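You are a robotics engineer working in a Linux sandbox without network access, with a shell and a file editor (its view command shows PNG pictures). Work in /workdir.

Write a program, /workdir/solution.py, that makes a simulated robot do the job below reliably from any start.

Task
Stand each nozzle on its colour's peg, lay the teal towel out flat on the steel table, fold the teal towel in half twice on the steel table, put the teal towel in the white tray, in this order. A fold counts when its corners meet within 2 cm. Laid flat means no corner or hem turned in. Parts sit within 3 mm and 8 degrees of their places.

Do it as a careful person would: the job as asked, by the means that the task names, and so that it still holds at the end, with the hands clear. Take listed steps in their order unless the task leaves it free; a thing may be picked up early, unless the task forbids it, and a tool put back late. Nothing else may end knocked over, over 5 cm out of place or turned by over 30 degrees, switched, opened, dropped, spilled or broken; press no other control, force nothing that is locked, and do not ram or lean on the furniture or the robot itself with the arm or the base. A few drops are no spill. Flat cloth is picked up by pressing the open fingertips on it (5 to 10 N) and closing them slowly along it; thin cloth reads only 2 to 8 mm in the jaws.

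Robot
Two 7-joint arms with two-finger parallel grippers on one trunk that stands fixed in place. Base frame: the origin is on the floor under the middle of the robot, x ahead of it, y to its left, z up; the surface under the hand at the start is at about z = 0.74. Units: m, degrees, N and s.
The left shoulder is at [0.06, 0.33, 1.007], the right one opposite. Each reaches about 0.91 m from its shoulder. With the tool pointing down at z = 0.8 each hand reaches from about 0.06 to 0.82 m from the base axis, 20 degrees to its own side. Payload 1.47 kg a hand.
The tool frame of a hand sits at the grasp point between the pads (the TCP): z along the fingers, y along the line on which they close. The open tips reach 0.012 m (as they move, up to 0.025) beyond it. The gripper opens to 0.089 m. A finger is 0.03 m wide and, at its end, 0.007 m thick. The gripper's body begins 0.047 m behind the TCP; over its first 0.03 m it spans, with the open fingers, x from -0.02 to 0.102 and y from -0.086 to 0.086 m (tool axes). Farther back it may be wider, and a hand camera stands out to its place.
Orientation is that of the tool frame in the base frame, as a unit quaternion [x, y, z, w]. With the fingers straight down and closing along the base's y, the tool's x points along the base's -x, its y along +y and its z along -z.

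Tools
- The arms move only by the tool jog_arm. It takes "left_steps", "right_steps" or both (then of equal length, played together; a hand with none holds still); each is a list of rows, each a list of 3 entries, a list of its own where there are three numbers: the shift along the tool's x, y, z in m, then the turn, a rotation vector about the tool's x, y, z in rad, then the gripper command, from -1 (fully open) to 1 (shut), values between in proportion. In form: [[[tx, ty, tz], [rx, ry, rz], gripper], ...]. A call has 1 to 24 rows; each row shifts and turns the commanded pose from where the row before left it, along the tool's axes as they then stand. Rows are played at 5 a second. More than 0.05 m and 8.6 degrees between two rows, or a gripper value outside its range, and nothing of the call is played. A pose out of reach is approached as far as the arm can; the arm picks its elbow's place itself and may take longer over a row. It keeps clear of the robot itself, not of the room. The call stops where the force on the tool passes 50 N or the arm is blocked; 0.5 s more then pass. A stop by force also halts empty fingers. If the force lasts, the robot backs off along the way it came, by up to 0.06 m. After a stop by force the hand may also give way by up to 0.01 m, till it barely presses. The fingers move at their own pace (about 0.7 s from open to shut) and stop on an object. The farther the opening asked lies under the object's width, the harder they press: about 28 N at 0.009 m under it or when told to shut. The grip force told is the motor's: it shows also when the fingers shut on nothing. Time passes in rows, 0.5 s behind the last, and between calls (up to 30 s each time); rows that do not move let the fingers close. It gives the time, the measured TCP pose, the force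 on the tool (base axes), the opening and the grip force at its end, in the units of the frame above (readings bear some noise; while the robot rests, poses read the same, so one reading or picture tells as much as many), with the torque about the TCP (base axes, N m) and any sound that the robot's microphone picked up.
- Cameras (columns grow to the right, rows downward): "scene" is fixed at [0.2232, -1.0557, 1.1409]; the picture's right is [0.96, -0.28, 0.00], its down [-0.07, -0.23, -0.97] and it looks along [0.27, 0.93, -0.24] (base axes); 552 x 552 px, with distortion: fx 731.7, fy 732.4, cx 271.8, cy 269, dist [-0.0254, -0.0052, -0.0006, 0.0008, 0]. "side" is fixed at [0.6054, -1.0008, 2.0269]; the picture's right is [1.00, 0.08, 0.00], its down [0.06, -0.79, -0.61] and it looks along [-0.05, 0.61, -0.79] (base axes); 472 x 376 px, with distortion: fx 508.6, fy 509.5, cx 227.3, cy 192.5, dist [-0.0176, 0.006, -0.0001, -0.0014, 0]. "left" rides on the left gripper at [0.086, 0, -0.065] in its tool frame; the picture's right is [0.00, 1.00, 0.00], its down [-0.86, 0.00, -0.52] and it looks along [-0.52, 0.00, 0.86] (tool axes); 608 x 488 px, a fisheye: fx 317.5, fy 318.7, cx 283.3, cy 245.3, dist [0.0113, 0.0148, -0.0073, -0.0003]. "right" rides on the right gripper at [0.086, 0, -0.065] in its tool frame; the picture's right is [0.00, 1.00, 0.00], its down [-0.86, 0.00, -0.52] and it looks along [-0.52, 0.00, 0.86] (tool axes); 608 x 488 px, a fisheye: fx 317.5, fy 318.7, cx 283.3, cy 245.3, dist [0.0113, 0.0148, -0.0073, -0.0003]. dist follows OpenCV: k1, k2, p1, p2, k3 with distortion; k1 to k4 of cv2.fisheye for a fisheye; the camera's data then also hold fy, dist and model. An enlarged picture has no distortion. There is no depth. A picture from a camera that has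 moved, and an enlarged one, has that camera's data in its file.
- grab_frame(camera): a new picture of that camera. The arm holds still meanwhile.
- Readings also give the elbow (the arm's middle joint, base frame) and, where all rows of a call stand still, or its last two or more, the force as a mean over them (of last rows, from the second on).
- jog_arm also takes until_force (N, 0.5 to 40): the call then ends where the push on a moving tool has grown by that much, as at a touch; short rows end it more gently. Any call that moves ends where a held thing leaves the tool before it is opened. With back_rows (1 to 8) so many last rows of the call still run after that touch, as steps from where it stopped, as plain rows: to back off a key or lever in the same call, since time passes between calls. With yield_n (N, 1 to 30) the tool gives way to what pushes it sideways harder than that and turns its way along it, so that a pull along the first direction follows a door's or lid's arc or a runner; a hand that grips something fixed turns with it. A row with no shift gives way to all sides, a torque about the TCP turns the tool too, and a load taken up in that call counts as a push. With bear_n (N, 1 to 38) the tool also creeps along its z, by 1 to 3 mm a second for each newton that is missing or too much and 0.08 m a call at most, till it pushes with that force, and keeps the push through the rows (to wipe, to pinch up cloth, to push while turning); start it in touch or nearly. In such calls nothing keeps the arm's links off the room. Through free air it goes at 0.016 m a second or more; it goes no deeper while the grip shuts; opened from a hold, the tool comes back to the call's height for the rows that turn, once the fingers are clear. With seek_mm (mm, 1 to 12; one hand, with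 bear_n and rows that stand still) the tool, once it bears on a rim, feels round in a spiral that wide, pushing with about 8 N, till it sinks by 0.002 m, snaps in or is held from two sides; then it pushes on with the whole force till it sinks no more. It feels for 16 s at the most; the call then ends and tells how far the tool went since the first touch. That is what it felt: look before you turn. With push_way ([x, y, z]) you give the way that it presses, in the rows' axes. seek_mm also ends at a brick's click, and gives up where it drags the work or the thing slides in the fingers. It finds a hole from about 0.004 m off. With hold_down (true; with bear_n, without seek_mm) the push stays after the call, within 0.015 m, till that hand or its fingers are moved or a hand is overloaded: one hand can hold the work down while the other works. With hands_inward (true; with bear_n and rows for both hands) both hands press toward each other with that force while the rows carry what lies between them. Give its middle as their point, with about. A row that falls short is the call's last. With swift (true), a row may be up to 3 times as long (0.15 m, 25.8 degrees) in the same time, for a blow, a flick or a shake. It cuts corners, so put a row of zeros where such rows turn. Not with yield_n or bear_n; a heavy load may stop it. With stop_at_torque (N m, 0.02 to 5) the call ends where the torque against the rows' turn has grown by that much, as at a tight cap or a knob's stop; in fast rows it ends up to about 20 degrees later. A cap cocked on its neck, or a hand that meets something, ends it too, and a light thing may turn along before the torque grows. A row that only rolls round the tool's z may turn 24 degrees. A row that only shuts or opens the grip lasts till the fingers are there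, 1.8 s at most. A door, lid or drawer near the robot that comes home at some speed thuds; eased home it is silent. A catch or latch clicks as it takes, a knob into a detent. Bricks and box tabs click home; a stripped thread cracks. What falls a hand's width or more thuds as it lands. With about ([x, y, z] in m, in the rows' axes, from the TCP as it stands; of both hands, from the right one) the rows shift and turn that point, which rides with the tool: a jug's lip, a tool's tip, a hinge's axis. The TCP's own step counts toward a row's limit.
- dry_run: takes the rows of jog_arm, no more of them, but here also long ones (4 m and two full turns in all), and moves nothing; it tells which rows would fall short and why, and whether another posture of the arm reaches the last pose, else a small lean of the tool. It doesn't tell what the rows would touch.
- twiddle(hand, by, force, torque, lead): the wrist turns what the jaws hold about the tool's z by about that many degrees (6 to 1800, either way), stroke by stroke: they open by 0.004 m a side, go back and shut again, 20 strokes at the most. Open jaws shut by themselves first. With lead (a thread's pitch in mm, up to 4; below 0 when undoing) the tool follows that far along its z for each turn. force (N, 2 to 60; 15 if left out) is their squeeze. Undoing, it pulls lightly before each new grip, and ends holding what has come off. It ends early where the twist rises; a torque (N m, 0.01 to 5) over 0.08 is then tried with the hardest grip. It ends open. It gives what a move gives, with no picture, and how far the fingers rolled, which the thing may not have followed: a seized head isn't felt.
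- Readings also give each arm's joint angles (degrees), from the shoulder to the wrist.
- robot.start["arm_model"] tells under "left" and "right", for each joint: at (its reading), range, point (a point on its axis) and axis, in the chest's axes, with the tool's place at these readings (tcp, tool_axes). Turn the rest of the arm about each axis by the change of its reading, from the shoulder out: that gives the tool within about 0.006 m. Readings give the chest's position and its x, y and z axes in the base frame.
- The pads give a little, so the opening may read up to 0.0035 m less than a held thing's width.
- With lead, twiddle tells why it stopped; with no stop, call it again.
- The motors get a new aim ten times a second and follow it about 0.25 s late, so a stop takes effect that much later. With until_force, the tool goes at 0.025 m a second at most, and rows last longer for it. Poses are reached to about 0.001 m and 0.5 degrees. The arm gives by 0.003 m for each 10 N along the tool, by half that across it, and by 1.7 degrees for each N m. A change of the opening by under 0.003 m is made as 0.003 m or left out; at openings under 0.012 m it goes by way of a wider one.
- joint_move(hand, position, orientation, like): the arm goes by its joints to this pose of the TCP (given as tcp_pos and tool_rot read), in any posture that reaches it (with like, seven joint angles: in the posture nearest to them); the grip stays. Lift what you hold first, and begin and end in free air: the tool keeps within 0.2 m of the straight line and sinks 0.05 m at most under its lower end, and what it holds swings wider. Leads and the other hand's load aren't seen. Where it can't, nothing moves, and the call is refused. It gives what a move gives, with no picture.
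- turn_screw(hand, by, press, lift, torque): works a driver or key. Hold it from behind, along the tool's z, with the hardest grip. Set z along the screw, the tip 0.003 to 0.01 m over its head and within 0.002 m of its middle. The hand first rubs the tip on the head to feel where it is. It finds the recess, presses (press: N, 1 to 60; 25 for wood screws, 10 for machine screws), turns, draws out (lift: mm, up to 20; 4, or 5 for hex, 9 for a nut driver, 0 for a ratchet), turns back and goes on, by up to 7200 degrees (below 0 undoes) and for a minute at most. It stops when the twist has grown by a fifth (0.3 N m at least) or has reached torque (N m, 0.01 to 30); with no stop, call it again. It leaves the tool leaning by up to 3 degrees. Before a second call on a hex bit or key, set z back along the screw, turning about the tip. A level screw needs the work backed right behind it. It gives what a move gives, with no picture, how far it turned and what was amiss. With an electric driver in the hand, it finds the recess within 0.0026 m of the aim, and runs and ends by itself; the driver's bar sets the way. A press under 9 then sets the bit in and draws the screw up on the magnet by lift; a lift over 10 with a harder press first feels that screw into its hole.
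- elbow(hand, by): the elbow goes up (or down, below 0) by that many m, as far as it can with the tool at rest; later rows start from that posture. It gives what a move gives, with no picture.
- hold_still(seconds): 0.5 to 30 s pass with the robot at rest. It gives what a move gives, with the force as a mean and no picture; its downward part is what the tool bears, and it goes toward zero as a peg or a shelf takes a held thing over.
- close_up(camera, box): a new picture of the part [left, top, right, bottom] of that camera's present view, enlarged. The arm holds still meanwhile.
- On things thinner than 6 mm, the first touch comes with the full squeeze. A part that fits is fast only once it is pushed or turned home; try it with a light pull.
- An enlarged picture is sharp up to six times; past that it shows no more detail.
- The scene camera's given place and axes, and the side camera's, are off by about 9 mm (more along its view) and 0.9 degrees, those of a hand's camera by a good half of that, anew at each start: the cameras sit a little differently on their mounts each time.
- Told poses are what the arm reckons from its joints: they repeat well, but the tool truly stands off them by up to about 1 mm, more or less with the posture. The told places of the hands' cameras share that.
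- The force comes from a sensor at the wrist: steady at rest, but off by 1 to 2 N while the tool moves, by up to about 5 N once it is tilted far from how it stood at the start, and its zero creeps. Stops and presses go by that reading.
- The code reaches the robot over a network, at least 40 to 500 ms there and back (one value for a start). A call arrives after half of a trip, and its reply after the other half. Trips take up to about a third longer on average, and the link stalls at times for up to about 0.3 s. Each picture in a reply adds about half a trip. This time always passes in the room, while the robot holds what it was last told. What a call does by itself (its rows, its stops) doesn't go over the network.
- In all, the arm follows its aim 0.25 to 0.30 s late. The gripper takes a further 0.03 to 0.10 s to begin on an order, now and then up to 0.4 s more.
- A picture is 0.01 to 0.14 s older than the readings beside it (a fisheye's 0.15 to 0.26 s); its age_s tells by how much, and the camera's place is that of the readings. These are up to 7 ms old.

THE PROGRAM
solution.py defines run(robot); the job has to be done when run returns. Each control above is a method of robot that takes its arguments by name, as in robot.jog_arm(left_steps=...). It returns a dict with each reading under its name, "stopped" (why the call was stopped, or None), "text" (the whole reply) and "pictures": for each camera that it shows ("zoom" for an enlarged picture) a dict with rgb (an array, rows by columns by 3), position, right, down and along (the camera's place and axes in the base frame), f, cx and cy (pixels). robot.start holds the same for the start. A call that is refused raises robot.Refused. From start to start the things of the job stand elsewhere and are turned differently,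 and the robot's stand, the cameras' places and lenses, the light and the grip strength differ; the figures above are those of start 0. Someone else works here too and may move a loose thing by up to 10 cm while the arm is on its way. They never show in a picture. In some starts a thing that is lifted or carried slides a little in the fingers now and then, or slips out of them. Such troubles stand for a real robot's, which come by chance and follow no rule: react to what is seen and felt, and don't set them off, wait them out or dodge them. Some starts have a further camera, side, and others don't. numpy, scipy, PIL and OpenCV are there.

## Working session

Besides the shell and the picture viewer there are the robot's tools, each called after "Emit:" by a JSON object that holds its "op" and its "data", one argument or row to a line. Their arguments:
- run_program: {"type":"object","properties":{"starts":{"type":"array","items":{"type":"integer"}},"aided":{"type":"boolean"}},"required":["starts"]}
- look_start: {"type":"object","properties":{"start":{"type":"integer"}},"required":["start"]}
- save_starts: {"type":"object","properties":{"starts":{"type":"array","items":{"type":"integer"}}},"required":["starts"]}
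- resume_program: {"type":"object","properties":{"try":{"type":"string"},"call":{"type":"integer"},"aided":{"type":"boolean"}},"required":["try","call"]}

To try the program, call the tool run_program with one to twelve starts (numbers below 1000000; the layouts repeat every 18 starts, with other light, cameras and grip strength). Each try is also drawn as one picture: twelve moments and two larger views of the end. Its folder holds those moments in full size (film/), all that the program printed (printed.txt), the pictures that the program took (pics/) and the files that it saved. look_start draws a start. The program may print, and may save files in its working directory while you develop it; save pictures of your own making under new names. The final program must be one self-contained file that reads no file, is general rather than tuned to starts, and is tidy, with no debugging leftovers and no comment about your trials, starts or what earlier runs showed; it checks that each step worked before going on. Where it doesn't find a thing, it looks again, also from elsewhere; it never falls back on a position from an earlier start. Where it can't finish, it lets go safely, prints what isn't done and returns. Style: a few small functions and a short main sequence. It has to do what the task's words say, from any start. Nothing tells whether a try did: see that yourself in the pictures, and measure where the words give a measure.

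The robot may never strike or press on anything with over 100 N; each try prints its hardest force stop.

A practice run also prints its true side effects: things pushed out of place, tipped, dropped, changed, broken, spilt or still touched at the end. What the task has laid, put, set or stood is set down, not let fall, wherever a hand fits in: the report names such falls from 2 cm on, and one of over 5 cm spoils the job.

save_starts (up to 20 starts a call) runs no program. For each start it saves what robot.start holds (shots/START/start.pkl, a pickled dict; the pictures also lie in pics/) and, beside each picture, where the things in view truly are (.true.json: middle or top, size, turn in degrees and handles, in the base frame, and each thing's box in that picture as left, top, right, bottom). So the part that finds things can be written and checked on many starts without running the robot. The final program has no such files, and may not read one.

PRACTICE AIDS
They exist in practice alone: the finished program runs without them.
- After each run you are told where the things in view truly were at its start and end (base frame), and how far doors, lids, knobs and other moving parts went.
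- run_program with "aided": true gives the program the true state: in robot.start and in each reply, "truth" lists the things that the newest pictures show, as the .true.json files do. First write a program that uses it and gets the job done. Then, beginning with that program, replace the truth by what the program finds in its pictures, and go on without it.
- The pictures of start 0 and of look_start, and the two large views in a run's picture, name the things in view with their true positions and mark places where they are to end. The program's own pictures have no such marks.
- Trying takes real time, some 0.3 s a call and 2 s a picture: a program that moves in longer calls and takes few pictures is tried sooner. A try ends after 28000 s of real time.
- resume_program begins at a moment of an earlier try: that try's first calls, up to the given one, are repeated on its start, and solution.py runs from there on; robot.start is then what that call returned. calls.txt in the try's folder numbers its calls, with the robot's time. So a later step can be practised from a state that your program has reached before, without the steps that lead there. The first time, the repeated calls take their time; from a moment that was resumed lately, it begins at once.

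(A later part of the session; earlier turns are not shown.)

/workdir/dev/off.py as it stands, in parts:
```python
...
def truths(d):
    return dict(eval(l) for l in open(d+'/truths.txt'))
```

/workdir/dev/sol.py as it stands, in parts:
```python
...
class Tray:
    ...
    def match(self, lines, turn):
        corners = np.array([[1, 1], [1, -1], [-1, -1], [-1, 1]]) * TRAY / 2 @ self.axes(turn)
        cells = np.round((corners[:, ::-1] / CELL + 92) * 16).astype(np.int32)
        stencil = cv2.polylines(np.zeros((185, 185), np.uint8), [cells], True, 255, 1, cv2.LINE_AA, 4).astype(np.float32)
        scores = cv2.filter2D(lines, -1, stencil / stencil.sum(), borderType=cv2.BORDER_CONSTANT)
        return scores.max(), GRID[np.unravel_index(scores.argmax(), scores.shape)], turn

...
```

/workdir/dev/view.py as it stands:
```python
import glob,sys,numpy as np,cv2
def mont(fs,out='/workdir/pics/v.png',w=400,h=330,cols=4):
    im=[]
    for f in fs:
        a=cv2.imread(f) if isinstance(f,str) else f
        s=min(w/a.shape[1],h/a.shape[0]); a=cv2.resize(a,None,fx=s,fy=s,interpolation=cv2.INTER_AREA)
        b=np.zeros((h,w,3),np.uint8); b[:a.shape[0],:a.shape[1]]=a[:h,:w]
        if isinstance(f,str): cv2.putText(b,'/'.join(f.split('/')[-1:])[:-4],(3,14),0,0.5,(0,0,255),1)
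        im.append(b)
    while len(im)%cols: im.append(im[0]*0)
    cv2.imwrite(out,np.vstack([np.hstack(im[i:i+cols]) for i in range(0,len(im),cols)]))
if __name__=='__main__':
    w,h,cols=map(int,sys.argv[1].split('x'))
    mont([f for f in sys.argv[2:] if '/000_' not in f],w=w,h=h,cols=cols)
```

```bash
cd /workdir && cat dev/dbg.py dev/x0.py dev/build.py dev/sm.py dev/sh3.py
```

```text
import time as _time, pickle as _pickle
_LOG = []
_T0 = _time.time()
_ROB = None
def _fmt(a):
    if isinstance(a, (float, np.floating)): return f"{a:.4f}".rstrip("0")
    if isinstance(a, np.ndarray) and a.dtype.kind == "f": return str(np.round(a, 4).tolist()).replace(" ", "")
    if isinstance(a, dict): return "{" + " ".join(f"{k}:{_fmt(v)}" for k, v in a.items()) + "}"
    if isinstance(a, (list, tuple)): return "[" + ",".join(_fmt(v) for v in a) + "]"
    return str(a)
def note(*a):
    if _ROB is None: print(*map(_fmt, a)); return
    with open("log.txt", "a") as f: f.write(f"[{_ROB.n} {_ROB.last.get('clock', 0):.0f}s] " + " ".join(map(_fmt, a)) + "\n")
def truth(name):
    for t in (_ROB.last.get("truth") or [] if _ROB else []):
        if name in t["name"]: return t
def tt():
    t = truth("towel")
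    return t and (t["own_corners"], t["lies_open"])
def peek(*cams):
    for c in cams:
        if c in _ROB.start["pictures"] or c == "scene": _ROB.grab_frame(camera=c)
def dump(tag, obj):
    if _ROB is not None: _pickle.dump(obj, open(f"d{_ROB.n:03d}_{tag}.pkl", "wb"))
def dimg(tag, img):
    if _ROB is not None: cv2.imwrite(f"d{_ROB.n:03d}_{tag}.png", img)
class _Spy:
    def __init__(s, robot):
        s.robot, s.start, s.Refused, s.n, s.last = robot, robot.start, robot.Refused, 0, dict(robot.start)
    def __getattr__(s, name):
        def f(**k):
            r = getattr(s.robot, name)(**k)
            s.n += 1; s.last.update(r)
            with open("trace.txt", "a") as o:
                t = truth("towel")
                o.write(f"{s.n} {name} t={s.last['clock']} w={_time.time()-_T0:.0f} " + _fmt({a: (len(b) if a.endswith('steps') else b) for a, b in k.items()}) + " " + " ".join(f"{h[0]}:{s.last[h+'_tcp_pos']} F{s.last[h+'_wrist_force']} g{s.last[h+'_grip_width']}/{s.last[h+'_grasp_force']} e{s.last[h+'_elbow']} q{s.last[h+'_joint angles']}".replace(", ", ",") for h in HANDS if h + "_steps" in k or k.get("hand") == h) + (f" T{t['own_corners']} {t['lies_open']}".replace(", ", ",") if t and name == "grab_frame" else "") + (f" STOP {r['stopped']}" if r.get("stopped") else "") + "".join(" | " + l for l in r["text"].split("\n") if not l.startswith(("left_", "right_", "chest", "clock", "left joints allow", "right joints allow")) and name not in ("grab_frame", "close_up")) + "\n")
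            if name in ("grab_frame", "close_up") and s.last.get("truth"):
                with open("truths.txt", "a") as o: o.write(repr((s.n, s.last["truth"])) + "\n")
            return r
        return f
_run = run
def run(robot):
    global _ROB
    _ROB = _Spy(robot)
    _run(_ROB)
def plan_image(tag, towel, bench, marks=()):
    sel = (slice(int((bench.front - 0.25) / CELL), int((bench.front + 0.22) / CELL)), slice(int((bench.middle + 0.4 - 0.25 * (tag == "end")) / CELL), int((bench.middle + 1.0 - 0.25 * (tag == "end")) / CELL)))
    g = cv2.resize(GRID[sel].astype(np.float32), None, fx=1.5, fy=1.5)[::-1, ::-1].copy()
    v = towel.views[0]
    im = np.clip(v.sample(v.balanced, g, CLOTH_Z) * 170, 0, 255).astype(np.uint8)[:, :, ::-1].copy()
    px = lambda p: tuple(int(round(a)) for a in ((g[0, 0] - p[:2]) / (CELL / 1.5))[::-1])
    for p in towel.outline[::3]: cv2.circle(im, px(p), 0, (0, 255, 255), -1)
    t = tt()
    for i, k in enumerate(t[0] if t else []):
        cv2.circle(im, px(np.array(k)), 2, (0, 0, 255), -1); cv2.putText(im, str(i), px(np.array(k)), 0, 0.5, (0, 0, 255), 1)
    for p in marks: cv2.circle(im, px(np.array(p)), 6, (255, 0, 0), 1)
    dimg(tag, im)
ZOOM = [False]
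def zoom(hands, size=70):
    if not ZOOM[0]: return
    for hand in hands:
        if ZOOM[0] is not True and hand != ZOOM[0]: continue
        p = _ROB.last["pictures"].get(hand) if 0 else _ROB.start["pictures"][hand]
        cx, cy = p["cx"], p["cy"] + 35
        _ROB.close_up(camera=hand, box=[int(cx - size), int(cy - size), int(cx + size), int(cy + size)])
def flatness():
    c = np.array(tt()[0]); d = lambda i, j: round(float(distance(c[i], c[j])) * 1000)
    return f"sides {d(0,1)} {d(2,3)} | {d(1,2)} {d(0,3)} | {d(0,2)} {d(1,3)} z{((c[:,2]-0.74)*1000).round().astype(int).tolist()} open {tt()[1]}"
VARIANT = {"offset": 0.02, "slack": 0.03, "in": 0, "inset": 0.03, "lays": 0, "shake": 0, "seed": 0}
def ticket():
    import os
    os.makedirs("/tmp/tickets", exist_ok=True)
    for n in range(1000):
        try: os.mkdir(f"/tmp/tickets/{n}"); return n
        except FileExistsError: pass
def corner_errors(towel):
    c = np.array(tt()[0]); out = []
    for left, far in ((1, 1), (-1, 1), (1, -1), (-1, -1)):
        d = distance(c[:, :2], towel.corner(left, far)[0]); i = d.argmin()
        out.append(f"{i}:{d[i]*1000:.0f}^{(c[i,2]-0.74)*1000:.0f}")
    return "err " + " ".join(out)
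def choose_variant(robot):
    seed = int(abs(robot.start["left_tcp_pos"][0]) * 1e4) + int(abs(robot.start["right_tcp_pos"][0]) * 1e4)
    seed = VARIANT["seed"] = ticket()
    VARIANT["offset"] = (0.015, 0.028)[seed % 2]
    VARIANT["shake"] = seed % 3 > 0
    ZOOM[0] = False
    note("VARIANT", VARIANT)
def true_index(place):
    t = tt()
    if not t: return None
    d = distance(np.array(t[0])[:, :2], place); return int(d.argmin()), round(float(d.min()), 3)
def report(tag, towel, bench):
    note(tag.upper(), flatness() if tt() else "", corner_errors(towel) if tt() and towel.is_open() else "", "| size", towel.size.round(3), "fill", round(towel.area / max(towel.size.prod(), 1e-6), 3), "blunt", (np.array(towel.bluntness()) * 1000).round().astype(int).tolist(), "flaws", [int(t.flaw) for t in towel.tips()])
    plan_image(tag, towel, bench)
    if tag != "spread" and tt(): note("   corners", tt()[0])

def hang(tag, rig, hand):
    peek("scene")
    t = tt()
    if t: note(tag, np.sort(distance(np.array(t[0]), rig.place(hand))).round(3))
def tips_reach(gap):
    return TIPS - 0.059 + np.sqrt(0.059 ** 2 - (gap / 2 - 0.0075) ** 2)

def touch(rig, hands, press=0.004):
    rig.move({hand: [rig.pose(hand, z=TOUCH_Z + 0.02)] for hand in hands})
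    rig.move({hand: [rig.pose(hand, z=TOUCH_Z + 0.001 - press)] for hand in hands}, step=0.006)

def plough(rig, strokes, press=0.004, zooms=False):
    """{hand: (start, way, travel)}"""
    def pose(hand, share, dz):
        start, way, travel = strokes[hand]
        gap = share * travel
        return grip_pose(rig, hand, Grip(start + gap / 2 * way, bearing(way), 0, gap), TABLE + tips_reach(gap) + dz)
    rig.move({hand: [pose(hand, 0, 0.07)] for hand in strokes}, swift=True)
    touch(rig, strokes, press)
    note("  pl press", [rig.force(h) for h in strokes])
    if zooms: zoom(strokes, 130)
    for part in (np.linspace(0, 0.5, 6)[1:], np.linspace(0.5, 1, 6)[1:]):
        rig.move({hand: [pose(hand, share, 0.001 - press) for share in part] for hand in strokes})
        note("  pl", [(rig.force(h), rig.width(h)) for h in strokes])
        if zooms: zoom(strokes, 130)
    rig.move({hand: [rig.pose(hand, z=TOUCH_Z + 0.08)] for hand in strokes})

def corners():
    return np.array(tt()[0])

def peg_lay(rig, bench, far, inside, stations, gap=0.04, side=0.017, scoop=True, tilt=0):
    towel, tray = find_towel(rig, bench); report("flat", towel, bench)
    inward = -far * towel.across
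    grips = {}
    for h in HANDS:
        end = towel.edge(towel.boxed(SIDE[h], far) + 0.02 * inward, -SIDE[h] * towel.along)
        edge = towel.edge(end - 0.02 * inward - SIDE[h] * side * towel.along, inward)
        grips[h] = Grip(edge + (inside - gap / 2) * inward, bearing(inward), 90 * SIDE[h], gap, gap / 2 * inward, scoop)
    if not pinch(rig, towel, grips):
        return
    span = stretch(rig, bench, bench.middle, {h: 270 * SIDE[h] for h in HANDS})
    if not span: return set_down(rig, bench)
    peek("scene")
    st = [(bench.front + x, h) for x, h in stations]
    way = np.sign(st[-1][0] - st[0][0])
    carry(rig, span - 0.012, bench.middle, st[:2]); peek("scene")
    carry(rig, span - 0.012, bench.middle, st[2:], step=0.03)
    zoom(HANDS, 110)
    rig.move({h: [rig.pose(h, gap=0.016)] for h in HANDS})
    rig.move({h: [rig.pose(h, rig.aim[h][:2] + [way * 0.012, 0], TOUCH_Z + 0.003), rig.pose(h, rig.aim[h][:2] + [way * 0.028, 0], TOUCH_Z + 0.002), rig.pose(h, rig.aim[h][:2] + [way * 0.028, 0], TOUCH_Z - 0.002)] for h in HANDS}, step=0.01)
    zoom(HANDS, 110)
    let_go(rig, HANDS, 0.016)
EDGE = ((-0.04, 0.33), (-0.04, 0.12), (0.05, 0.07), (0.25, 0.03), (0.29, 0.008))
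BACK = ((0.36, 0.33), (0.33, 0.28), (0.25, 0.22), (0.08, 0.04), (0.04, 0.008))

def pleat_lay(rig, bench, far, stations, slack=0.006, peeks=(2,)):
    towel, tray = find_towel(rig, bench); report("flat", towel, bench)
    grips = hem_grips(bench, tray, towel, towel.long_hems()[far < 0])
    if not (grips and pinch(rig, towel, grips)):
        return
    span = stretch(rig, bench, bench.middle, {h: 180 * SIDE[h] for h in HANDS})
    if not span: return set_down(rig, bench)
    peek("scene")
    st = [(bench.front + x, h) for x, h in stations]
    for a, b in zip((0, *peeks), (*peeks, 99)):
        carry(rig, span - slack, bench.middle, st[a:b], step=0.03); peek("scene")
    strokes = {}
    for hand, grip in grips.items():
        start, travel = rig.aim[hand][:2] + TIPS * np.sin(np.radians(rig.aim[hand][4:6])), 0.004 + np.linalg.norm(grip.drift)
        strokes[hand] = [grip_pose(rig, hand, Grip(start + [0, SIDE[hand] * share * travel], 90, 0, share * grip.gap), TOUCH_Z - 0.002) for share in np.linspace(0, 1, 6)]
    rig.move(strokes)
    let_go(rig, HANDS, 0.04)

def flip(rig, bench, towel, d=0.029, gap=0.04, side=0.014):
    inward = towel.across
    grips = {}
    for h in HANDS:
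        end = towel.edge(towel.boxed(SIDE[h], -1) + d * inward, -SIDE[h] * towel.along)
        edge = towel.edge(end - d * inward - SIDE[h] * side * towel.along, inward)
        grips[h] = Grip(edge + d * inward, bearing(inward), 90 * SIDE[h], gap)
    if not pinch(rig, towel, grips):
        return
    span = stretch(rig, bench, bench.middle, {h: 270 * SIDE[h] for h in HANDS})
    if not span: return set_down(rig, bench)
    peek("scene")
    carry(rig, span - 0.01, bench.middle, [(bench.front + x, h) for x, h in EDGE[:2]])
    carry(rig, span - 0.01, bench.middle, [(bench.front + x, h) for x, h in ((0.05, 0.07), (0.24, 0.03), (0.27, 0.012))], step=0.03)
    peek("scene"); zoom(HANDS, 110)
    rig.move({h: [rig.pose(h, gap=0.025)] for h in HANDS})
    zoom(HANDS, 110)
    rig.move({h: [rig.pose(h, rig.aim[h][:2] + [0.02, 0], TOUCH_Z + 0.006), rig.pose(h, rig.aim[h][:2] + [0.045, 0], TOUCH_Z + 0.006)] for h in HANDS}, step=0.01)
    zoom(HANDS, 110)
    let_go(rig, HANDS, 0.025)

def plough_true(rig, bench, towel, far, zooms=True):
    c = corners()[:, :2]; strokes = {}
    for h in HANDS:
        end = towel.boxed(SIDE[h], far); tip = c[distance(c, end).argmin()]
        depth = (end - tip) @ towel.across * far
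        way = unit(far * towel.across * (2 * depth + 0.005) + SIDE[h] * towel.along * max(0, (end - tip) @ towel.along * SIDE[h]))
        strokes[h] = (tip - 0.016 * way - SIDE[h] * towel.along * 0.012 * abs(way @ towel.across) ** 4, way, min(0.085, 2 * depth + 0.03))
    note("strokes", strokes)
    plough(rig, strokes, zooms=zooms)
import sys, glob, re
final = '--final' in sys.argv
extra = [a for a in sys.argv[1:] if a.endswith('.py')]
src = ''.join(open(f).read() for f in sorted(glob.glob('/workdir/dev/p[0-9]*.py')))
if final:
    src = ''.join(l for l in src.splitlines(True) if not l.rstrip().endswith('#D')).rstrip() + '\n'
else:
    src += ''.join('\n' + open(f).read() for f in extra)
    if 'def run(' not in src: src += '\ndef run(robot): pass\n'
    src += '\n' + open('/workdir/dev/dbg.py').read()
    open('/workdir/dev/sol.py', 'w').write(src)
if '--lib' not in sys.argv: open('/workdir/solution.py', 'w').write(src)
compile(src, 's', 'exec')
import sys,re,glob
for d in sorted(glob.glob(f'/workdir/runs/{sys.argv[1]}')):
    out='== '+d.split('/')[-1]
    for l in open(d+'/log.txt'):
        n,l=re.match(r'\[(\d+) \d+s\] *(.*)',l).groups(); w=l.split()
        if w[0] in('SPREAD','FOLD1','FOLD2','END','REFOLD1','PACKET'):
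            o=re.search(r'open ([\d.]+)',l); out+=f"\n{n}:{w[0][:6].replace('SPREAD','')} {o and o.group(1)}"
            if len(sys.argv)>2 and (not o or float(o.group(1))>0.8 or w[0]!='SPREAD'): out+=' '+re.sub(r'open [\d.]+ |size |fill [\d.]+ | flaws.*|sides ','',l[len(w[0]):].replace(', ',','))
        elif w[0]=='first': out+=f" first{w[1][0].upper()}{w[-1]}"
        elif w[0]=='hem': out+=f" HEM{w[1].rstrip('.')} {w[2].replace('0.0','.0')} {' '.join(w[3:])}"
        elif w[0]=='next': out+=f" >{w[1][0].upper()}{w[-1].replace('0.0','.0')}"
        elif w[0]=='changed' and float(w[2])>0.25: out+=f" chg{w[2][:4]}"
        elif w[0]=='lifted': out+=' w'+'/'.join(f"{float(x)*1000:.1f}" for x in w[1].strip('[]').split(','))
        elif w[0]=='taut': out+=f" T{w[1][:5]}"
        elif w[0]=='LOST': out+=f" LOST{w[3][:4]}"
        elif w[0] in('MISS','caught'): out+=f" {w[0]}{n}"
        elif w[0] in('hung','shaken'): out+=' '+w[0][0]+w[1].split(',')[-1][1:-1]
        elif w[0]=='plough' and w[2]!='{}': out+=' PL'+w[1]+''.join(h[0].upper() for h in ('left','right') if h in l)
        elif w[0]=='VARIANT': out+=l[7:]
    print(out)
import sys,glob,cv2,os
from view import mont
ims=[]
pat=sys.argv[2]
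for r in sys.argv[3:]:
    r,*rng=r.split(':')
    for d in sorted(glob.glob(f'/workdir/runs/{r}')):
      for f in sorted(glob.glob(f'{d}/d*{pat}*.png')):
        n=int(os.path.basename(f)[1:].split('_')[0])
        if rng and not int(rng[0])<=n<=int(rng[1]): continue
        im=cv2.imread(f); cv2.putText(im,d.split('start')[-1]+' '+os.path.basename(f)[1:-4],(3,20),0,0.8,(0,0,220),2); ims.append(im)
w=int(sys.argv[1])
mont(ims,w=w,h=int(w*0.78),cols=1600//w)
```

```bash
cd /workdir/dev && python sh3.py 200 spread '025_start57' '025_start58' '025_start60' '025_start61' && python sm.py '025_start5[78]' && python sm.py '025_start6[01]'
```

```text
== 025_start57 {offset:0.015 slack:0.03 in:0 inset:0.03 lays:0 shake:True seed:2}
89: 0.29 firstR[1,0.005] w2.3 h.435 s.445 >L[3,.006] w1.6 T0.422
122: 0.58 HEM-1 [[3,.03],[0,.036]] 0 0.032 18 w3.2/2.3 T0.286
141: 0.76 HEM-1 [[2,.037],[1,.037]] 0 0.032 5 w2.3/2.3 T0.302
160: 0.76 firstR[0,0.004] w2.9 h.422 s.451 >L[2,.005] w2.9 T0.434
193: 0.48 HEM-1 [[3,.037],[0,.044]] 0 0.032 22 w0.0/2.0
205: 0.48 HEM-1 [[3,.036],[0,.048]] 0 0.032 20 w2.3/3.6 T0.268
225: 0.62 firstR[0,0.037] w2.0 h.465 s.47 >L[2,.007] w2.3 T0.434
258: 0.64 HEM-1 [[2,.037],[1,.036]] 0 0.032 4 w2.3/2.3 T0.302
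277: 0.77 HEM-1 [[3,.037],[0,.037]] 0 0.032 5 w2.3/2.3 T0.302
296: 0.76 firstL[2,0.004] w2.0 h.409 s.426 >R[0,.012] w2.3 T0.422
329: 0.56 w0.0/0.0
341:FOLD1 0.56
== 025_start58 {offset:0.028 slack:0.03 in:0 inset:0.03 lays:0 shake:True seed:1}
82: 0.35 firstR[1,0.005] w2.4 h.441 s.448 >L[3,.01] w2.4 T0.409
115: 0.52 HEM-1 [[2,.031],[1,.018]] 0.012 0.026 14 w2.4/3.2 T0.285
134: 0.62 firstL[2,0.045] w7.1 h.404
154: 0.27 firstR[1,0.028] w2.8 h.438 s.445 >L[3,0.11] w4.8 T0.349
188: 0.46 firstR[0,0.03] w2.4 h.411 s.409 >L[2,.005] w2.4 T0.399
221: 0.56 firstL[2,0.003] w2.0 h.472 s.469 >R[0,.007] w3.2 T0.434
254: 0.39 HEM-1 [[3,.027],[0,.037]] 0.012 0.026 22 w2.0/3.2 T0.289
273: 0.62 w0.0/0.0
285:FOLD1 0.6
== 025_start60 {offset:0.028 slack:0.03 in:0 inset:0.03 lays:0 shake:True seed:5}
84: 0.31 firstR[1,0.005] w2.4 h.447 s.454 >L[3,.004] w2.7 T0.421
117: 0.61 HEM-1 [[3,.035],[0,.03]] 0.012 0.026 11 w2.7/2.0 T0.306
136: 0.79 PL1R
144: 0.83 PL1LR PL-1L
157: 0.81 HEM-1 [[2,.048],[1,.033]] 0 0.026 28 w2.7/2.4 T0.270
176: 0.69 firstR[0,0.004] w2.4 h.424 s.45 >L[2,.005] w2.4 T0.432
210: 0.47 HEM-1 [[3,.031],[0,.041]] 0 0.026 17 w2.0/2.4 T0.305
229: 0.78 PL1R PL-1R
242: 0.83 PL-1R
250: 0.83 HEM-1 [[2,.03],[1,.018]] 0.012 0.026 16 w0.0/2.4
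262: 0.8 PL1R PL-1R
275: 0.86 PL-1R
283: 0.87 w0.0/2.4
295:FOLD1 0.81
== 025_start61 {offset:0.015 slack:0.03 in:0 inset:0.03 lays:0 shake:False seed:0}
84: 0.31 firstL[3,0.005] w2.5 h.437 >R[1,.004] w2.5 T0.413
115: 0.39 HEM-1 [[3,.032],[0,.034]] 0 0.026 21 w3.2/2.5 T0.287
134: 0.68 HEM-1 [[2,.024],[1,.032]] 0 0.026 17 w2.5/2.5 T0.252
153: 0.66 firstR[0,0.004] w2.5 h.423 >L[2,.006] w1.4 T0.387
185: 0.55 HEM-1 [[2,.029],[1,.032]] 0 0.026 20 w3.2/2.5 T0.302
204: 0.43 firstR[1,0.048] w2.5 h.368 >L[2,.012] w2.9 T0.291
237: 0.73 HEM-1 [[3,.072],[0,.031]] 0 0.026 20 w0.0/2.5
249: 0.7 HEM-1 [[3,.046],[0,.029]] 0 0.026 24 w2.9/2.5 T0.268
270: 0.78 firstL[2,0.002] w2.2 h.399 >R[0,.028] w3.2 T0.355
301: 0.52 w2.5/2.5
315:FOLD1 0.37
```

View /workdir/pics/v.png

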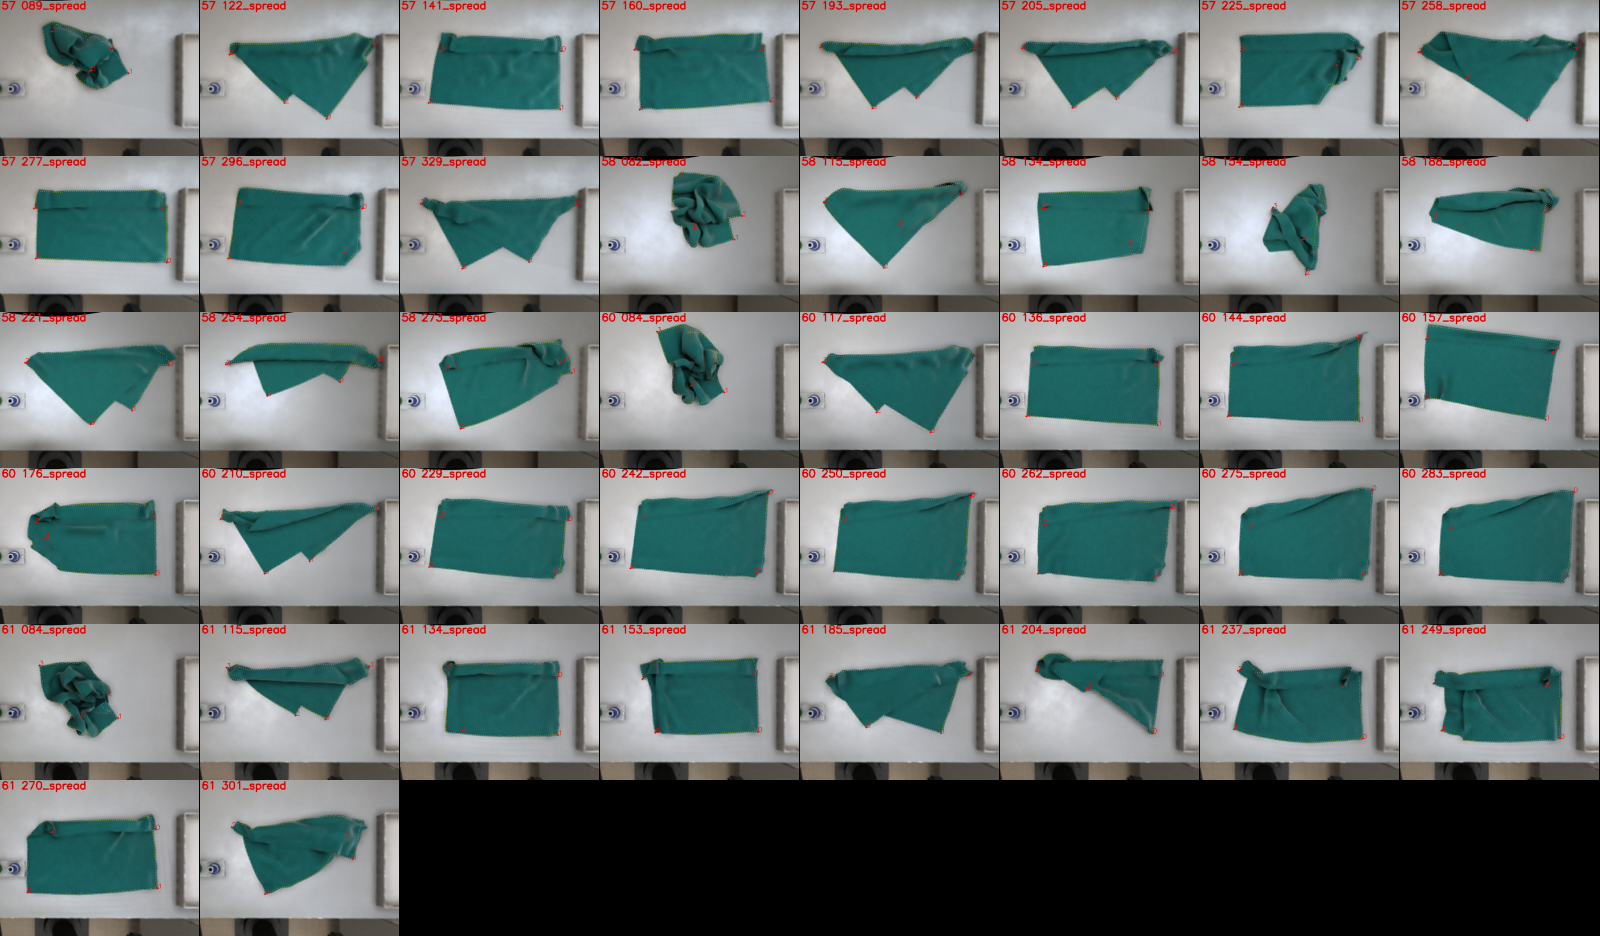

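```bash
cd /workdir/runs && for s in 55 56 57 59 60 63 64 71; do d=025_start$s; [ -d $d ] || continue; echo == $s; grep -h "^\[.*tray" $d/log.txt | head -1 | cut -c1-60; python - <<EOF
import re,ast
tr={}
for l in open("$d/truths.txt"):
    n,t=ast.literal_eval(l); tr[n]=t
pegx=None
for l in open("$d/log.txt"):
    m=re.match(r'\[(\d+) ',l); n=int(m.group(1))
    if 'calib' in l: pegx=float(l.split('pegs [')[1].split(',')[0])
    if 'SPREAD' in l:
        t=[x for x in tr[n] if 'towel' in x['name']][0]
        if t['lies_open']>0.72:
            xs=sorted(round(c[0]-(pegx-0.142),3) for c in t['own_corners'])
            print(n,t['lies_open'],xs, l[l.index('size'):].strip()[:75])
EOF
done 2>&1 | head -90
```

```text
== 55
[75 90s] tray 0.0425 [0.616,-0.364] 0. {name:white tray top:
141 0.74 [0.081, 0.111, 0.259, 0.277] size [0.399,0.219] fill 0.903 blunt [81,56,2,6] flaws [9,53,18,5]
160 0.81 [0.075, 0.082, 0.252, 0.255] size [0.392,0.226] fill 0.965 blunt [48,50,14,6] flaws [9,6,14,7]
173 0.98 [0.091, 0.103, 0.333, 0.359] size [0.393,0.276] fill 0.957 blunt [2,31,12,7] flaws [6,38,40,6,5]
181 0.98 [0.092, 0.116, 0.361, 0.382] size [0.393,0.278] fill 0.963 blunt [2,6,12,7] flaws [9,18,6,4]
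200 0.99 [0.012, 0.016, 0.283, 0.289] size [0.393,0.277] fill 0.97 blunt [3,4,10,8] flaws [9,7,7,8]
219 0.98 [0.008, 0.016, 0.283, 0.288] size [0.393,0.278] fill 0.975 blunt [1,2,11,7] flaws [8,9,8,5]
238 1.0 [0.01, 0.011, 0.284, 0.285] size [0.393,0.277] fill 0.977 blunt [1,0,9,7] flaws [6,10,7,8]
== 56
[71 105s] tray 0.052 [0.564,-0.264] 0. {name:white tray top:
136 0.77 [0.075, 0.122, 0.252, 0.261] size [0.394,0.224] fill 0.918 blunt [52,51,22,8] flaws [7,15,4,4]
155 0.8 [0.083, 0.088, 0.26, 0.26] size [0.392,0.225] fill 0.952 blunt [50,49,7,7] flaws [12,10,11,13]
163 0.97 [0.093, 0.097, 0.365, 0.367] size [0.394,0.276] fill 0.964 blunt [11,1,9,4] flaws [8,10,5,9]
182 0.97 [0.014, 0.018, 0.288, 0.29] size [0.392,0.274] fill 0.959 blunt [4,9,9,6] flaws [8,10,13,5]
201 0.97 [0.022, 0.027, 0.292, 0.296] size [0.393,0.271] fill 0.972 blunt [7,5,9,5] flaws [6,8,6,6]
221 0.98 [0.009, 0.024, 0.286, 0.292] size [0.394,0.276] fill 0.966 blunt [1,5,6,10] flaws [7,5,8,6]
== 57
[76 93s] tray 0.0479 [0.564,-0.366] 0. {name:white tray top:
141 0.76 [0.08, 0.099, 0.254, 0.255] size [0.389,0.222] fill 0.92 blunt [60,52,15,6] flaws [5,17,15,5]
160 0.76 [0.079, 0.103, 0.256, 0.258] size [0.398,0.221] fill 0.92 blunt [53,62,7,13] flaws [5,16,28,6]
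277 0.77 [0.088, 0.1, 0.25, 0.251] size [0.396,0.218] fill 0.946 blunt [56,66,18,2] flaws [6,22,16,4]
296 0.76 [0.1, 0.118, 0.25, 0.26] size [0.395,0.224] fill 0.911 blunt [56,50,10,38] flaws [36,16,18,8]
== 59
[69 88s] tray 0.0423 [0.514,-0.366] 0. {name:white tray top:
186 0.76 [0.093, 0.103, 0.246, 0.257] size [0.393,0.214] fill 0.967 blunt [60,59,8,9] flaws [10,11,16,12]
205 0.75 [0.084, 0.091, 0.255, 0.27] size [0.394,0.226] fill 0.913 blunt [63,49,14,8] flaws [4,53,14,18,16]
257 0.79 [0.079, 0.086, 0.251, 0.258] size [0.392,0.225] fill 0.961 blunt [51,49,10,7] flaws [6,8,14,6]
265 0.86 [0.096, 0.104, 0.308, 0.342] size [0.394,0.25] fill 0.933 blunt [27,26,9,14] flaws [6,9,9,5]
273 0.98 [0.106, 0.114, 0.376, 0.385] size [0.393,0.278] fill 0.969 blunt [6,1,10,7] flaws [4,12,9,5]
292 0.98 [0.008, 0.033, 0.282, 0.294] size [0.395,0.276] fill 0.965 blunt [2,1,15,8] flaws [16,9,7,4]
300 0.99 [0.005, 0.031, 0.279, 0.296] size [0.393,0.279] fill 0.969 blunt [4,1,16,8] flaws [13,4,7,6]
308 0.99 [0.005, 0.029, 0.279, 0.296] size [0.391,0.28] fill 0.972 blunt [1,2,15,9] flaws [10,7,8,11]
327 0.99 [0.013, 0.013, 0.285, 0.287] size [0.393,0.279] fill 0.977 blunt [0,1,11,7] flaws [5,9,7,5]
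== 60
[71 103s] tray 0.041 [0.564,-0.368] 0. {name:white tray top:
136 0.79 [0.068, 0.095, 0.252, 0.253] size [0.393,0.226] fill 0.953 blunt [57,53,9,1] flaws [7,12,16,10]
144 0.83 [0.08, 0.094, 0.252, 0.328] size [0.394,0.256] fill 0.863 blunt [50,17,18,2] flaws [6,28,20,9]
157 0.81 [0.084, 0.146, 0.288, 0.327] size [0.396,0.238] fill 0.921 blunt [52,37,28,2] flaws [9,12,9,13]
229 0.78 [0.092, 0.11, 0.25, 0.261] size [0.402,0.223] fill 0.935 blunt [64,51,9,20] flaws [34,12,27,9,31]
242 0.83 [0.094, 0.107, 0.258, 0.331] size [0.399,0.26] fill 0.86 blunt [62,13,12,15] flaws [36,14,32,9]
250 0.83 [0.088, 0.097, 0.248, 0.322] size [0.394,0.264] fill 0.863 blunt [66,9,6,16] flaws [32,37,12,36,10]
262 0.8 [0.083, 0.09, 0.238, 0.287] size [0.396,0.245] fill 0.892 blunt [67,28,9,29] flaws [23,38,6,28]
275 0.86 [0.086, 0.086, 0.229, 0.343] size [0.397,0.274] fill 0.857 blunt [69,1,7,18] flaws [30,8,38,4]
283 0.87 [0.079, 0.086, 0.228, 0.336] size [0.394,0.277] fill 0.857 blunt [70,1,7,15] flaws [31,9,42,6]
== 63
[71 88s] tray 0.0377 [0.464,-0.366] 0. {name:white tray top:
153 0.8 [0.071, 0.101, 0.248, 0.273] size [0.397,0.239] fill 0.906 blunt [34,51,7,18] flaws [5,14,12,6]
161 0.87 [0.094, 0.137, 0.324, 0.363] size [0.393,0.259] fill 0.927 blunt [15,34,6,19] flaws [5,29,24,6]
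169 0.85 [0.104, 0.186, 0.308, 0.394] size [0.395,0.241] fill 0.936 blunt [32,53,6,38] flaws [16,4,8,6]
181 0.85 [0.104, 0.186, 0.308, 0.391] size [0.392,0.242] fill 0.936 blunt [32,55,5,36] flaws [10,7,9,5]
194 0.95 [0.119, 0.2, 0.382, 0.451] size [0.391,0.275] fill 0.877 blunt [6,60,9,27] flaws [17,15,15,5]
213 0.78 [0.084, 0.09, 0.255, 0.26] size [0.394,0.228] fill 0.934 blunt [49,46,10,9] flaws [11,8,5,8]
221 0.85 [0.095, 0.125, 0.296, 0.343] size [0.396,0.256] fill 0.902 blunt [42,17,9,7] flaws [4,24,15,4]
229 0.97 [0.104, 0.164, 0.365, 0.371] size [0.391,0.277] fill 0.95 blunt [44,5,8,9] flaws [10,7,42,7]
248 0.79 [0.081, 0.082, 0.247, 0.259] size [0.397,0.221] fill 0.961 blunt [53,60,4,4] flaws [11,18,10,10]
256 0.83 [0.078, 0.102, 0.245, 0.35] size [0.395,0.257] fill 0.87 blunt [16,55,3,12] flaws [11,18,34,5]
264 0.87 [0.097, 0.103, 0.304, 0.345] size [0.396,0.255] fill 0.922 blunt [18,24,3,12] flaws [6,13,12,5]
283 0.79 [0.082, 0.083, 0.251, 0.261] size [0.396,0.227] fill 0.943 blunt [47,48,10,7] flaws [8,12,8,8]
292 0.85 [0.095, 0.13, 0.299, 0.322] size [0.395,0.241] fill 0.957 blunt [33,33,5,12] flaws [7,19,8,6]
== 64
[72 96s] tray 0.0413 [0.466,-0.366] 0. {name:white tray top:
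135 0.73 [0.079, 0.093, 0.249, 0.254] size [0.392,0.217] fill 0.925 blunt [86,63,2,5] flaws [20,16,46,18,7]
154 0.75 [0.099, 0.12, 0.252, 0.253] size [0.396,0.221] fill 0.92 blunt [53,66,37,8] flaws [14,21,8,38]
204 0.74 [0.094, 0.107, 0.239, 0.256] size [0.39,0.216] fill 0.929 blunt [77,79,5,16] flaws [6,52,34,9]
223 0.78 [0.079, 0.09, 0.252, 0.257] size [0.396,0.22] fill 0.947 blunt [54,62,5,9] flaws [7,21,16,5]
294 0.76 [0.077, 0.097, 0.254, 0.278] size [0.392,0.222] fill 0.939 blunt [53,72,5,5] flaws [6,24,12,5]
== 71
[71 108s] tray 0.0387 [0.664,-0.266] 0. {name:white tray top
138 0.81 [0.048, 0.15, 0.303, 0.37] size [0.392,0.254] fill 0.877 blunt [43,25,21,6] flaws [8,21,8,31]
146 0.85 [0.054, 0.143, 0.324, 0.376] size [0.392,0.27] fill 0.858 blunt [41,6,20,3] flaws [9,18,59,11,31]
```

```bash
cd /workdir/runs && ls 025_start62 && cut -c1-230 025_start62/log.txt | grep -v bare | head -50; grep STOP 025_start62/trace.txt | cut -c1-330 | head -8; cat 025_start62/printed.txt
```

```text
calls.txt
film
film.png
log.txt
pics
printed.txt
solution.py
trace.txt
truths.txt
[0 0s] VARIANT {offset:0.015 slack:0.03 in:0 inset:0.03 lays:0 shake:True seed:4}
[1 1s]   tuck 0.5154 0.4522 [41.8,-23.5,-31.2,121.9,-12.2,78.7,-125.3] [-9.0,-20.0,11.0,122.0,4.0,77.0,-140.0]
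[14 19s] calib 23 7 rms mm 0.2517 fix [-1.2615,-2.7641,-6.3837,-13.9152,-6.4455,-4.1188,1.1543,-0.4081,2.0292,2.5076,-0.0012,7.2087] pegs [0.4907,0.3856,0.4904,0.3313,0.4903,0.2772,0.4901,0.2233]
[16 21s]    find red [[[0.3894,0.3601],0.0004]] [0.389,0.36,0.762]
[16 21s]    find blue [[[0.4178,0.4541],0.0004]] [0.417,0.454,0.762]
[16 21s]    find green [[[0.4684,0.4858],0.0007]] [0.467,0.485,0.762]
[16 21s]    find yellow [[[0.4671,0.162],0.0009]] [0.467,0.163,0.762]
[18 23s]    find red [[[0.389,0.3596],0.0003]] [0.389,0.36,0.762]
[21 28s]   grip [0.389,0.3596,0.782,180.0,-0.0,0.0,0.012] 0.0216 [0.2,0.2,0.2]
[25 34s]   seat [0.4913,0.3861,0.7918] -0.0002 [-0.1,-0.1,0.4] 0.0216
[29 37s]    find blue [[[0.4176,0.4542],0.0002]] [0.417,0.454,0.762]
[29 37s]    find green [[[0.468,0.4852],0.0008]] [0.467,0.485,0.762]
[29 37s]    find yellow [[[0.4664,0.162],0.0009]] [0.467,0.163,0.762]
[31 40s]    find yellow [[[0.468,0.1621],0.0003]] [0.467,0.163,0.762]
[34 44s]   grip [0.468,0.1621,0.782,165.0,-0.0,0.0,0.012] 0.0216 [0.0,0.2,0.1]
[38 50s]   seat [0.4898,0.3309,0.7915] -0.0005 [-0.5,-0.1,0.9] 0.0216
[42 54s]    find green [[[0.4684,0.4855],0.0007]] [0.467,0.485,0.762]
[42 54s]    find blue [[[0.4178,0.454],0.0003]] [0.417,0.454,0.762]
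[44 57s]    find blue [[[0.4183,0.4525],0.0002]] [0.417,0.454,0.762]
[47 62s]   grip [0.4183,0.4525,0.782,75.0,2.0706,7.7274,0.012] 0.0213 [-0.1,-0.2,0.7]
[53 69s]    find green [[[0.468,0.485],0.0005]] [0.467,0.485,0.762]
[53 69s]    find blue [[[0.4245,0.5277],0.0022]] [0.422,0.531,0.752]
[55 72s]    find green [[[0.4681,0.4836],0.0003]] [0.467,0.485,0.762]
[58 76s]   grip [0.4681,0.4836,0.782,105.0,-4.1411,15.4548,0.012] 0.0216 [-0.2,0.0,0.4]
[62 83s]   seat [0.4899,0.2766,0.7922] 0.0002 [-0.3,0.1,0.6] 0.0216
[66 86s]    find blue [[[0.4247,0.5273],0.0021]] [0.422,0.531,0.752]
[68 89s]    find blue [[[0.424,0.5238],0.0016]] [0.422,0.531,0.752]
[70 92s]    find blue [[[0.4237,0.5301],0.0018]] [0.422,0.531,0.752]
[70 92s]   above [0.4237,0.5305] [20.9861,24.3968] 75.6179 {name:blue flow nozzle centre:[0.422,0.531,0.752] size:[0.028,0.028,0.044] yaw:87. tilt:94 foot_top_z:[0.732,0.771]}
[71 94s]   stand up [0.4305,0.5287] 165.6179 -0.0846
[75 97s]    find blue [[[0.4238,0.5279],0.0022]] [0.422,0.531,0.752]
[77 99s]    find blue [[[0.4239,0.5229],0.0016]] [0.422,0.531,0.752]
[79 102s]    find blue [[[0.4234,0.5301],0.0015]] [0.422,0.531,0.752]
[79 102s]   above [0.4238,0.5308] [20.8439,24.5993] 76.4649 {name:blue flow nozzle centre:[0.422,0.531,0.752] size:[0.028,0.028,0.044] yaw:87. tilt:94 foot_top_z:[0.732,0.771]}
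[80 104s]   stand up [0.4306,0.5291] 166.4649 -0.084
[84 108s]    find blue [[[0.4243,0.5265],0.0024]] [0.422,0.531,0.752]
[86 110s]    find blue [[[0.4238,0.523],0.0016]] [0.422,0.531,0.752]
[88 113s]    find blue [[[0.4232,0.5292],0.0014]] [0.422,0.531,0.752]
[88 113s]   above [0.4238,0.5305] [20.8888,24.5802] 76.4323 {name:blue flow nozzle centre:[0.422,0.531,0.752] size:[0.028,0.028,0.044] yaw:87. tilt:94 foot_top_z:[0.732,0.771]}
[89 115s]   stand up [0.4306,0.5289] 166.4323 -0.0838
[93 118s]    find blue [[[0.4246,0.5274],0.002]] [0.422,0.531,0.752]
[95 121s]    find blue [[[0.4237,0.523],0.0017]] [0.422,0.531,0.752]
[97 124s]    find blue [[[0.4224,0.5294],0.0016]] [0.422,0.531,0.752]
[97 124s]   above [0.424,0.5305] [21.0263,24.4857] 75.33 {name:blue flow nozzle centre:[0.422,0.531,0.752] size:[0.028,0.028,0.044] yaw:87. tilt:94 foot_top_z:[0.732,0.771]}
[98 125s]   stand up [0.4308,0.5287] 165.33 -0.085
[102 129s]    find blue [[[0.4236,0.5275],0.0019]] [0.422,0.531,0.752]
[104 131s]    find blue [[[0.4238,0.5225],0.0017]] [0.422,0.531,0.752]
[106 134s]    find blue [[[0.4232,0.5292],0.0014]] [0.422,0.531,0.752]
[106 134s]   above [0.424,0.5302] [20.9855,24.4023] 75.7291 {name:blue flow nozzle centre:[0.422,0.531,0.752] size:[0.028,0.028,0.044] yaw:87. tilt:94 foot_top_z:[0.732,0.771]}
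[107 136s]   stand up [0.4308,0.5285] 165.7291 -0.0843
25 jog_arm t=33.6 w=54 {left_steps:1 until_force:5} l:[0.4913,0.3861,0.7918] F[-0.1,-0.1,0.4] g0.0216/18.2 e[0.165,0.3591,1.2841] q[-22.8,11.5,15.1,136.1,-5.5,32.9,-3.3] STOP stopped in row 1 (left hand): the force on the tool changed by as much as was asked; the commanded pose now lies on the row's line, as far along as the too
38 jog_arm t=50.1 w=80 {left_steps:1 until_force:5} l:[0.4898,0.3309,0.7915] F[-0.5,-0.1,0.9] g0.0216/18.9 e[0.165,0.3539,1.285] q[-24.5,11.5,23.8,136.9,-8.6,32.9,-8.9] STOP stopped in row 1 (left hand): the force on the tool changed by as much as was asked; the commanded pose now lies on the row's line, as far along as the tool
49 jog_arm t=64.2 w=103 {left_steps:6} l:[0.4735,0.279,0.8402] F[-0.2,0.0,0.5] g0.012/0.0 e[0.118,0.3209,1.2991] q[-2.0,1.3,12.0,138.9,-13.2,39.7,-84.9] STOP stopped in row 5 (left hand): the held thing left the tool; the commanded pose is now the measured one | stopped in row 5 (left hand): the held thing left the tool; the com
62 jog_arm t=82.7 w=132 {left_steps:1 until_force:5} l:[0.4899,0.2766,0.7922] F[-0.3,0.1,0.6] g0.0216/19.8 e[0.1882,0.3169,1.2761] q[0.7,15.5,12.1,128.8,-24.4,46.2,-43.7] STOP stopped in row 1 (left hand): the force on the tool changed by as much as was asked; the commanded pose now lies on the row's line, as far along as the to
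67 jog_arm t=89.0 w=139 {left_steps:6 swift:True} l:[0.424,0.5238,0.8435] F[-0.6,-0.5,0.6] g0.0459/0.0 e[0.1029,0.344,1.301] q[-14.9,-1.4,-2.7,144.9,-51.5,39.0,-64.6] STOP stopped in row 6 (left hand): the force on the tool passed its limit at 50 N (the readings are from after the stop); the commanded pose is now the measured on
71 jog_arm t=93.7 w=149 {left_steps:5 swift:True} l:[0.4226,0.4477,0.8492] F[-0.1,-1.4,0.9] g0.0459/0.1 e[0.076,0.3361,1.3042] q[-16.2,-6.9,-1.0,146.5,-3.6,38.7,55.0] STOP stopped in row 3 (left hand): the force on the tool passed its limit at 50 N (the readings are from after the stop); the commanded pose is now the measured on
80 jog_arm t=104.1 w=166 {left_steps:5 swift:True} l:[0.4213,0.4462,0.8477] F[-0.8,-1.7,1.0] g0.0459/0.0 e[0.076,0.3409,1.304] q[-7.8,-6.6,-9.5,146.2,-3.9,39.5,55.7] STOP stopped in row 3 (left hand): the force on the tool passed its limit at 50 N (the readings are from after the stop); the commanded pose is now the measured one
89 jog_arm t=114.8 w=182 {left_steps:5 swift:True} l:[0.4251,0.4626,0.8466] F[-0.7,-1.5,0.8] g0.0459/0.0 e[0.081,0.3471,1.3041] q[-1.5,-5.6,-17.7,145.4,-6.3,38.2,36.1] STOP stopped in row 4 (left hand): the force on the tool passed its limit at 50 N (the readings are from after the stop); the commanded pose is now the measured o
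Stopped, as these nozzles are not seated: blue. Not done: nozzles on their pegs; towel laid flat and folded twice; towel in the tray.
```

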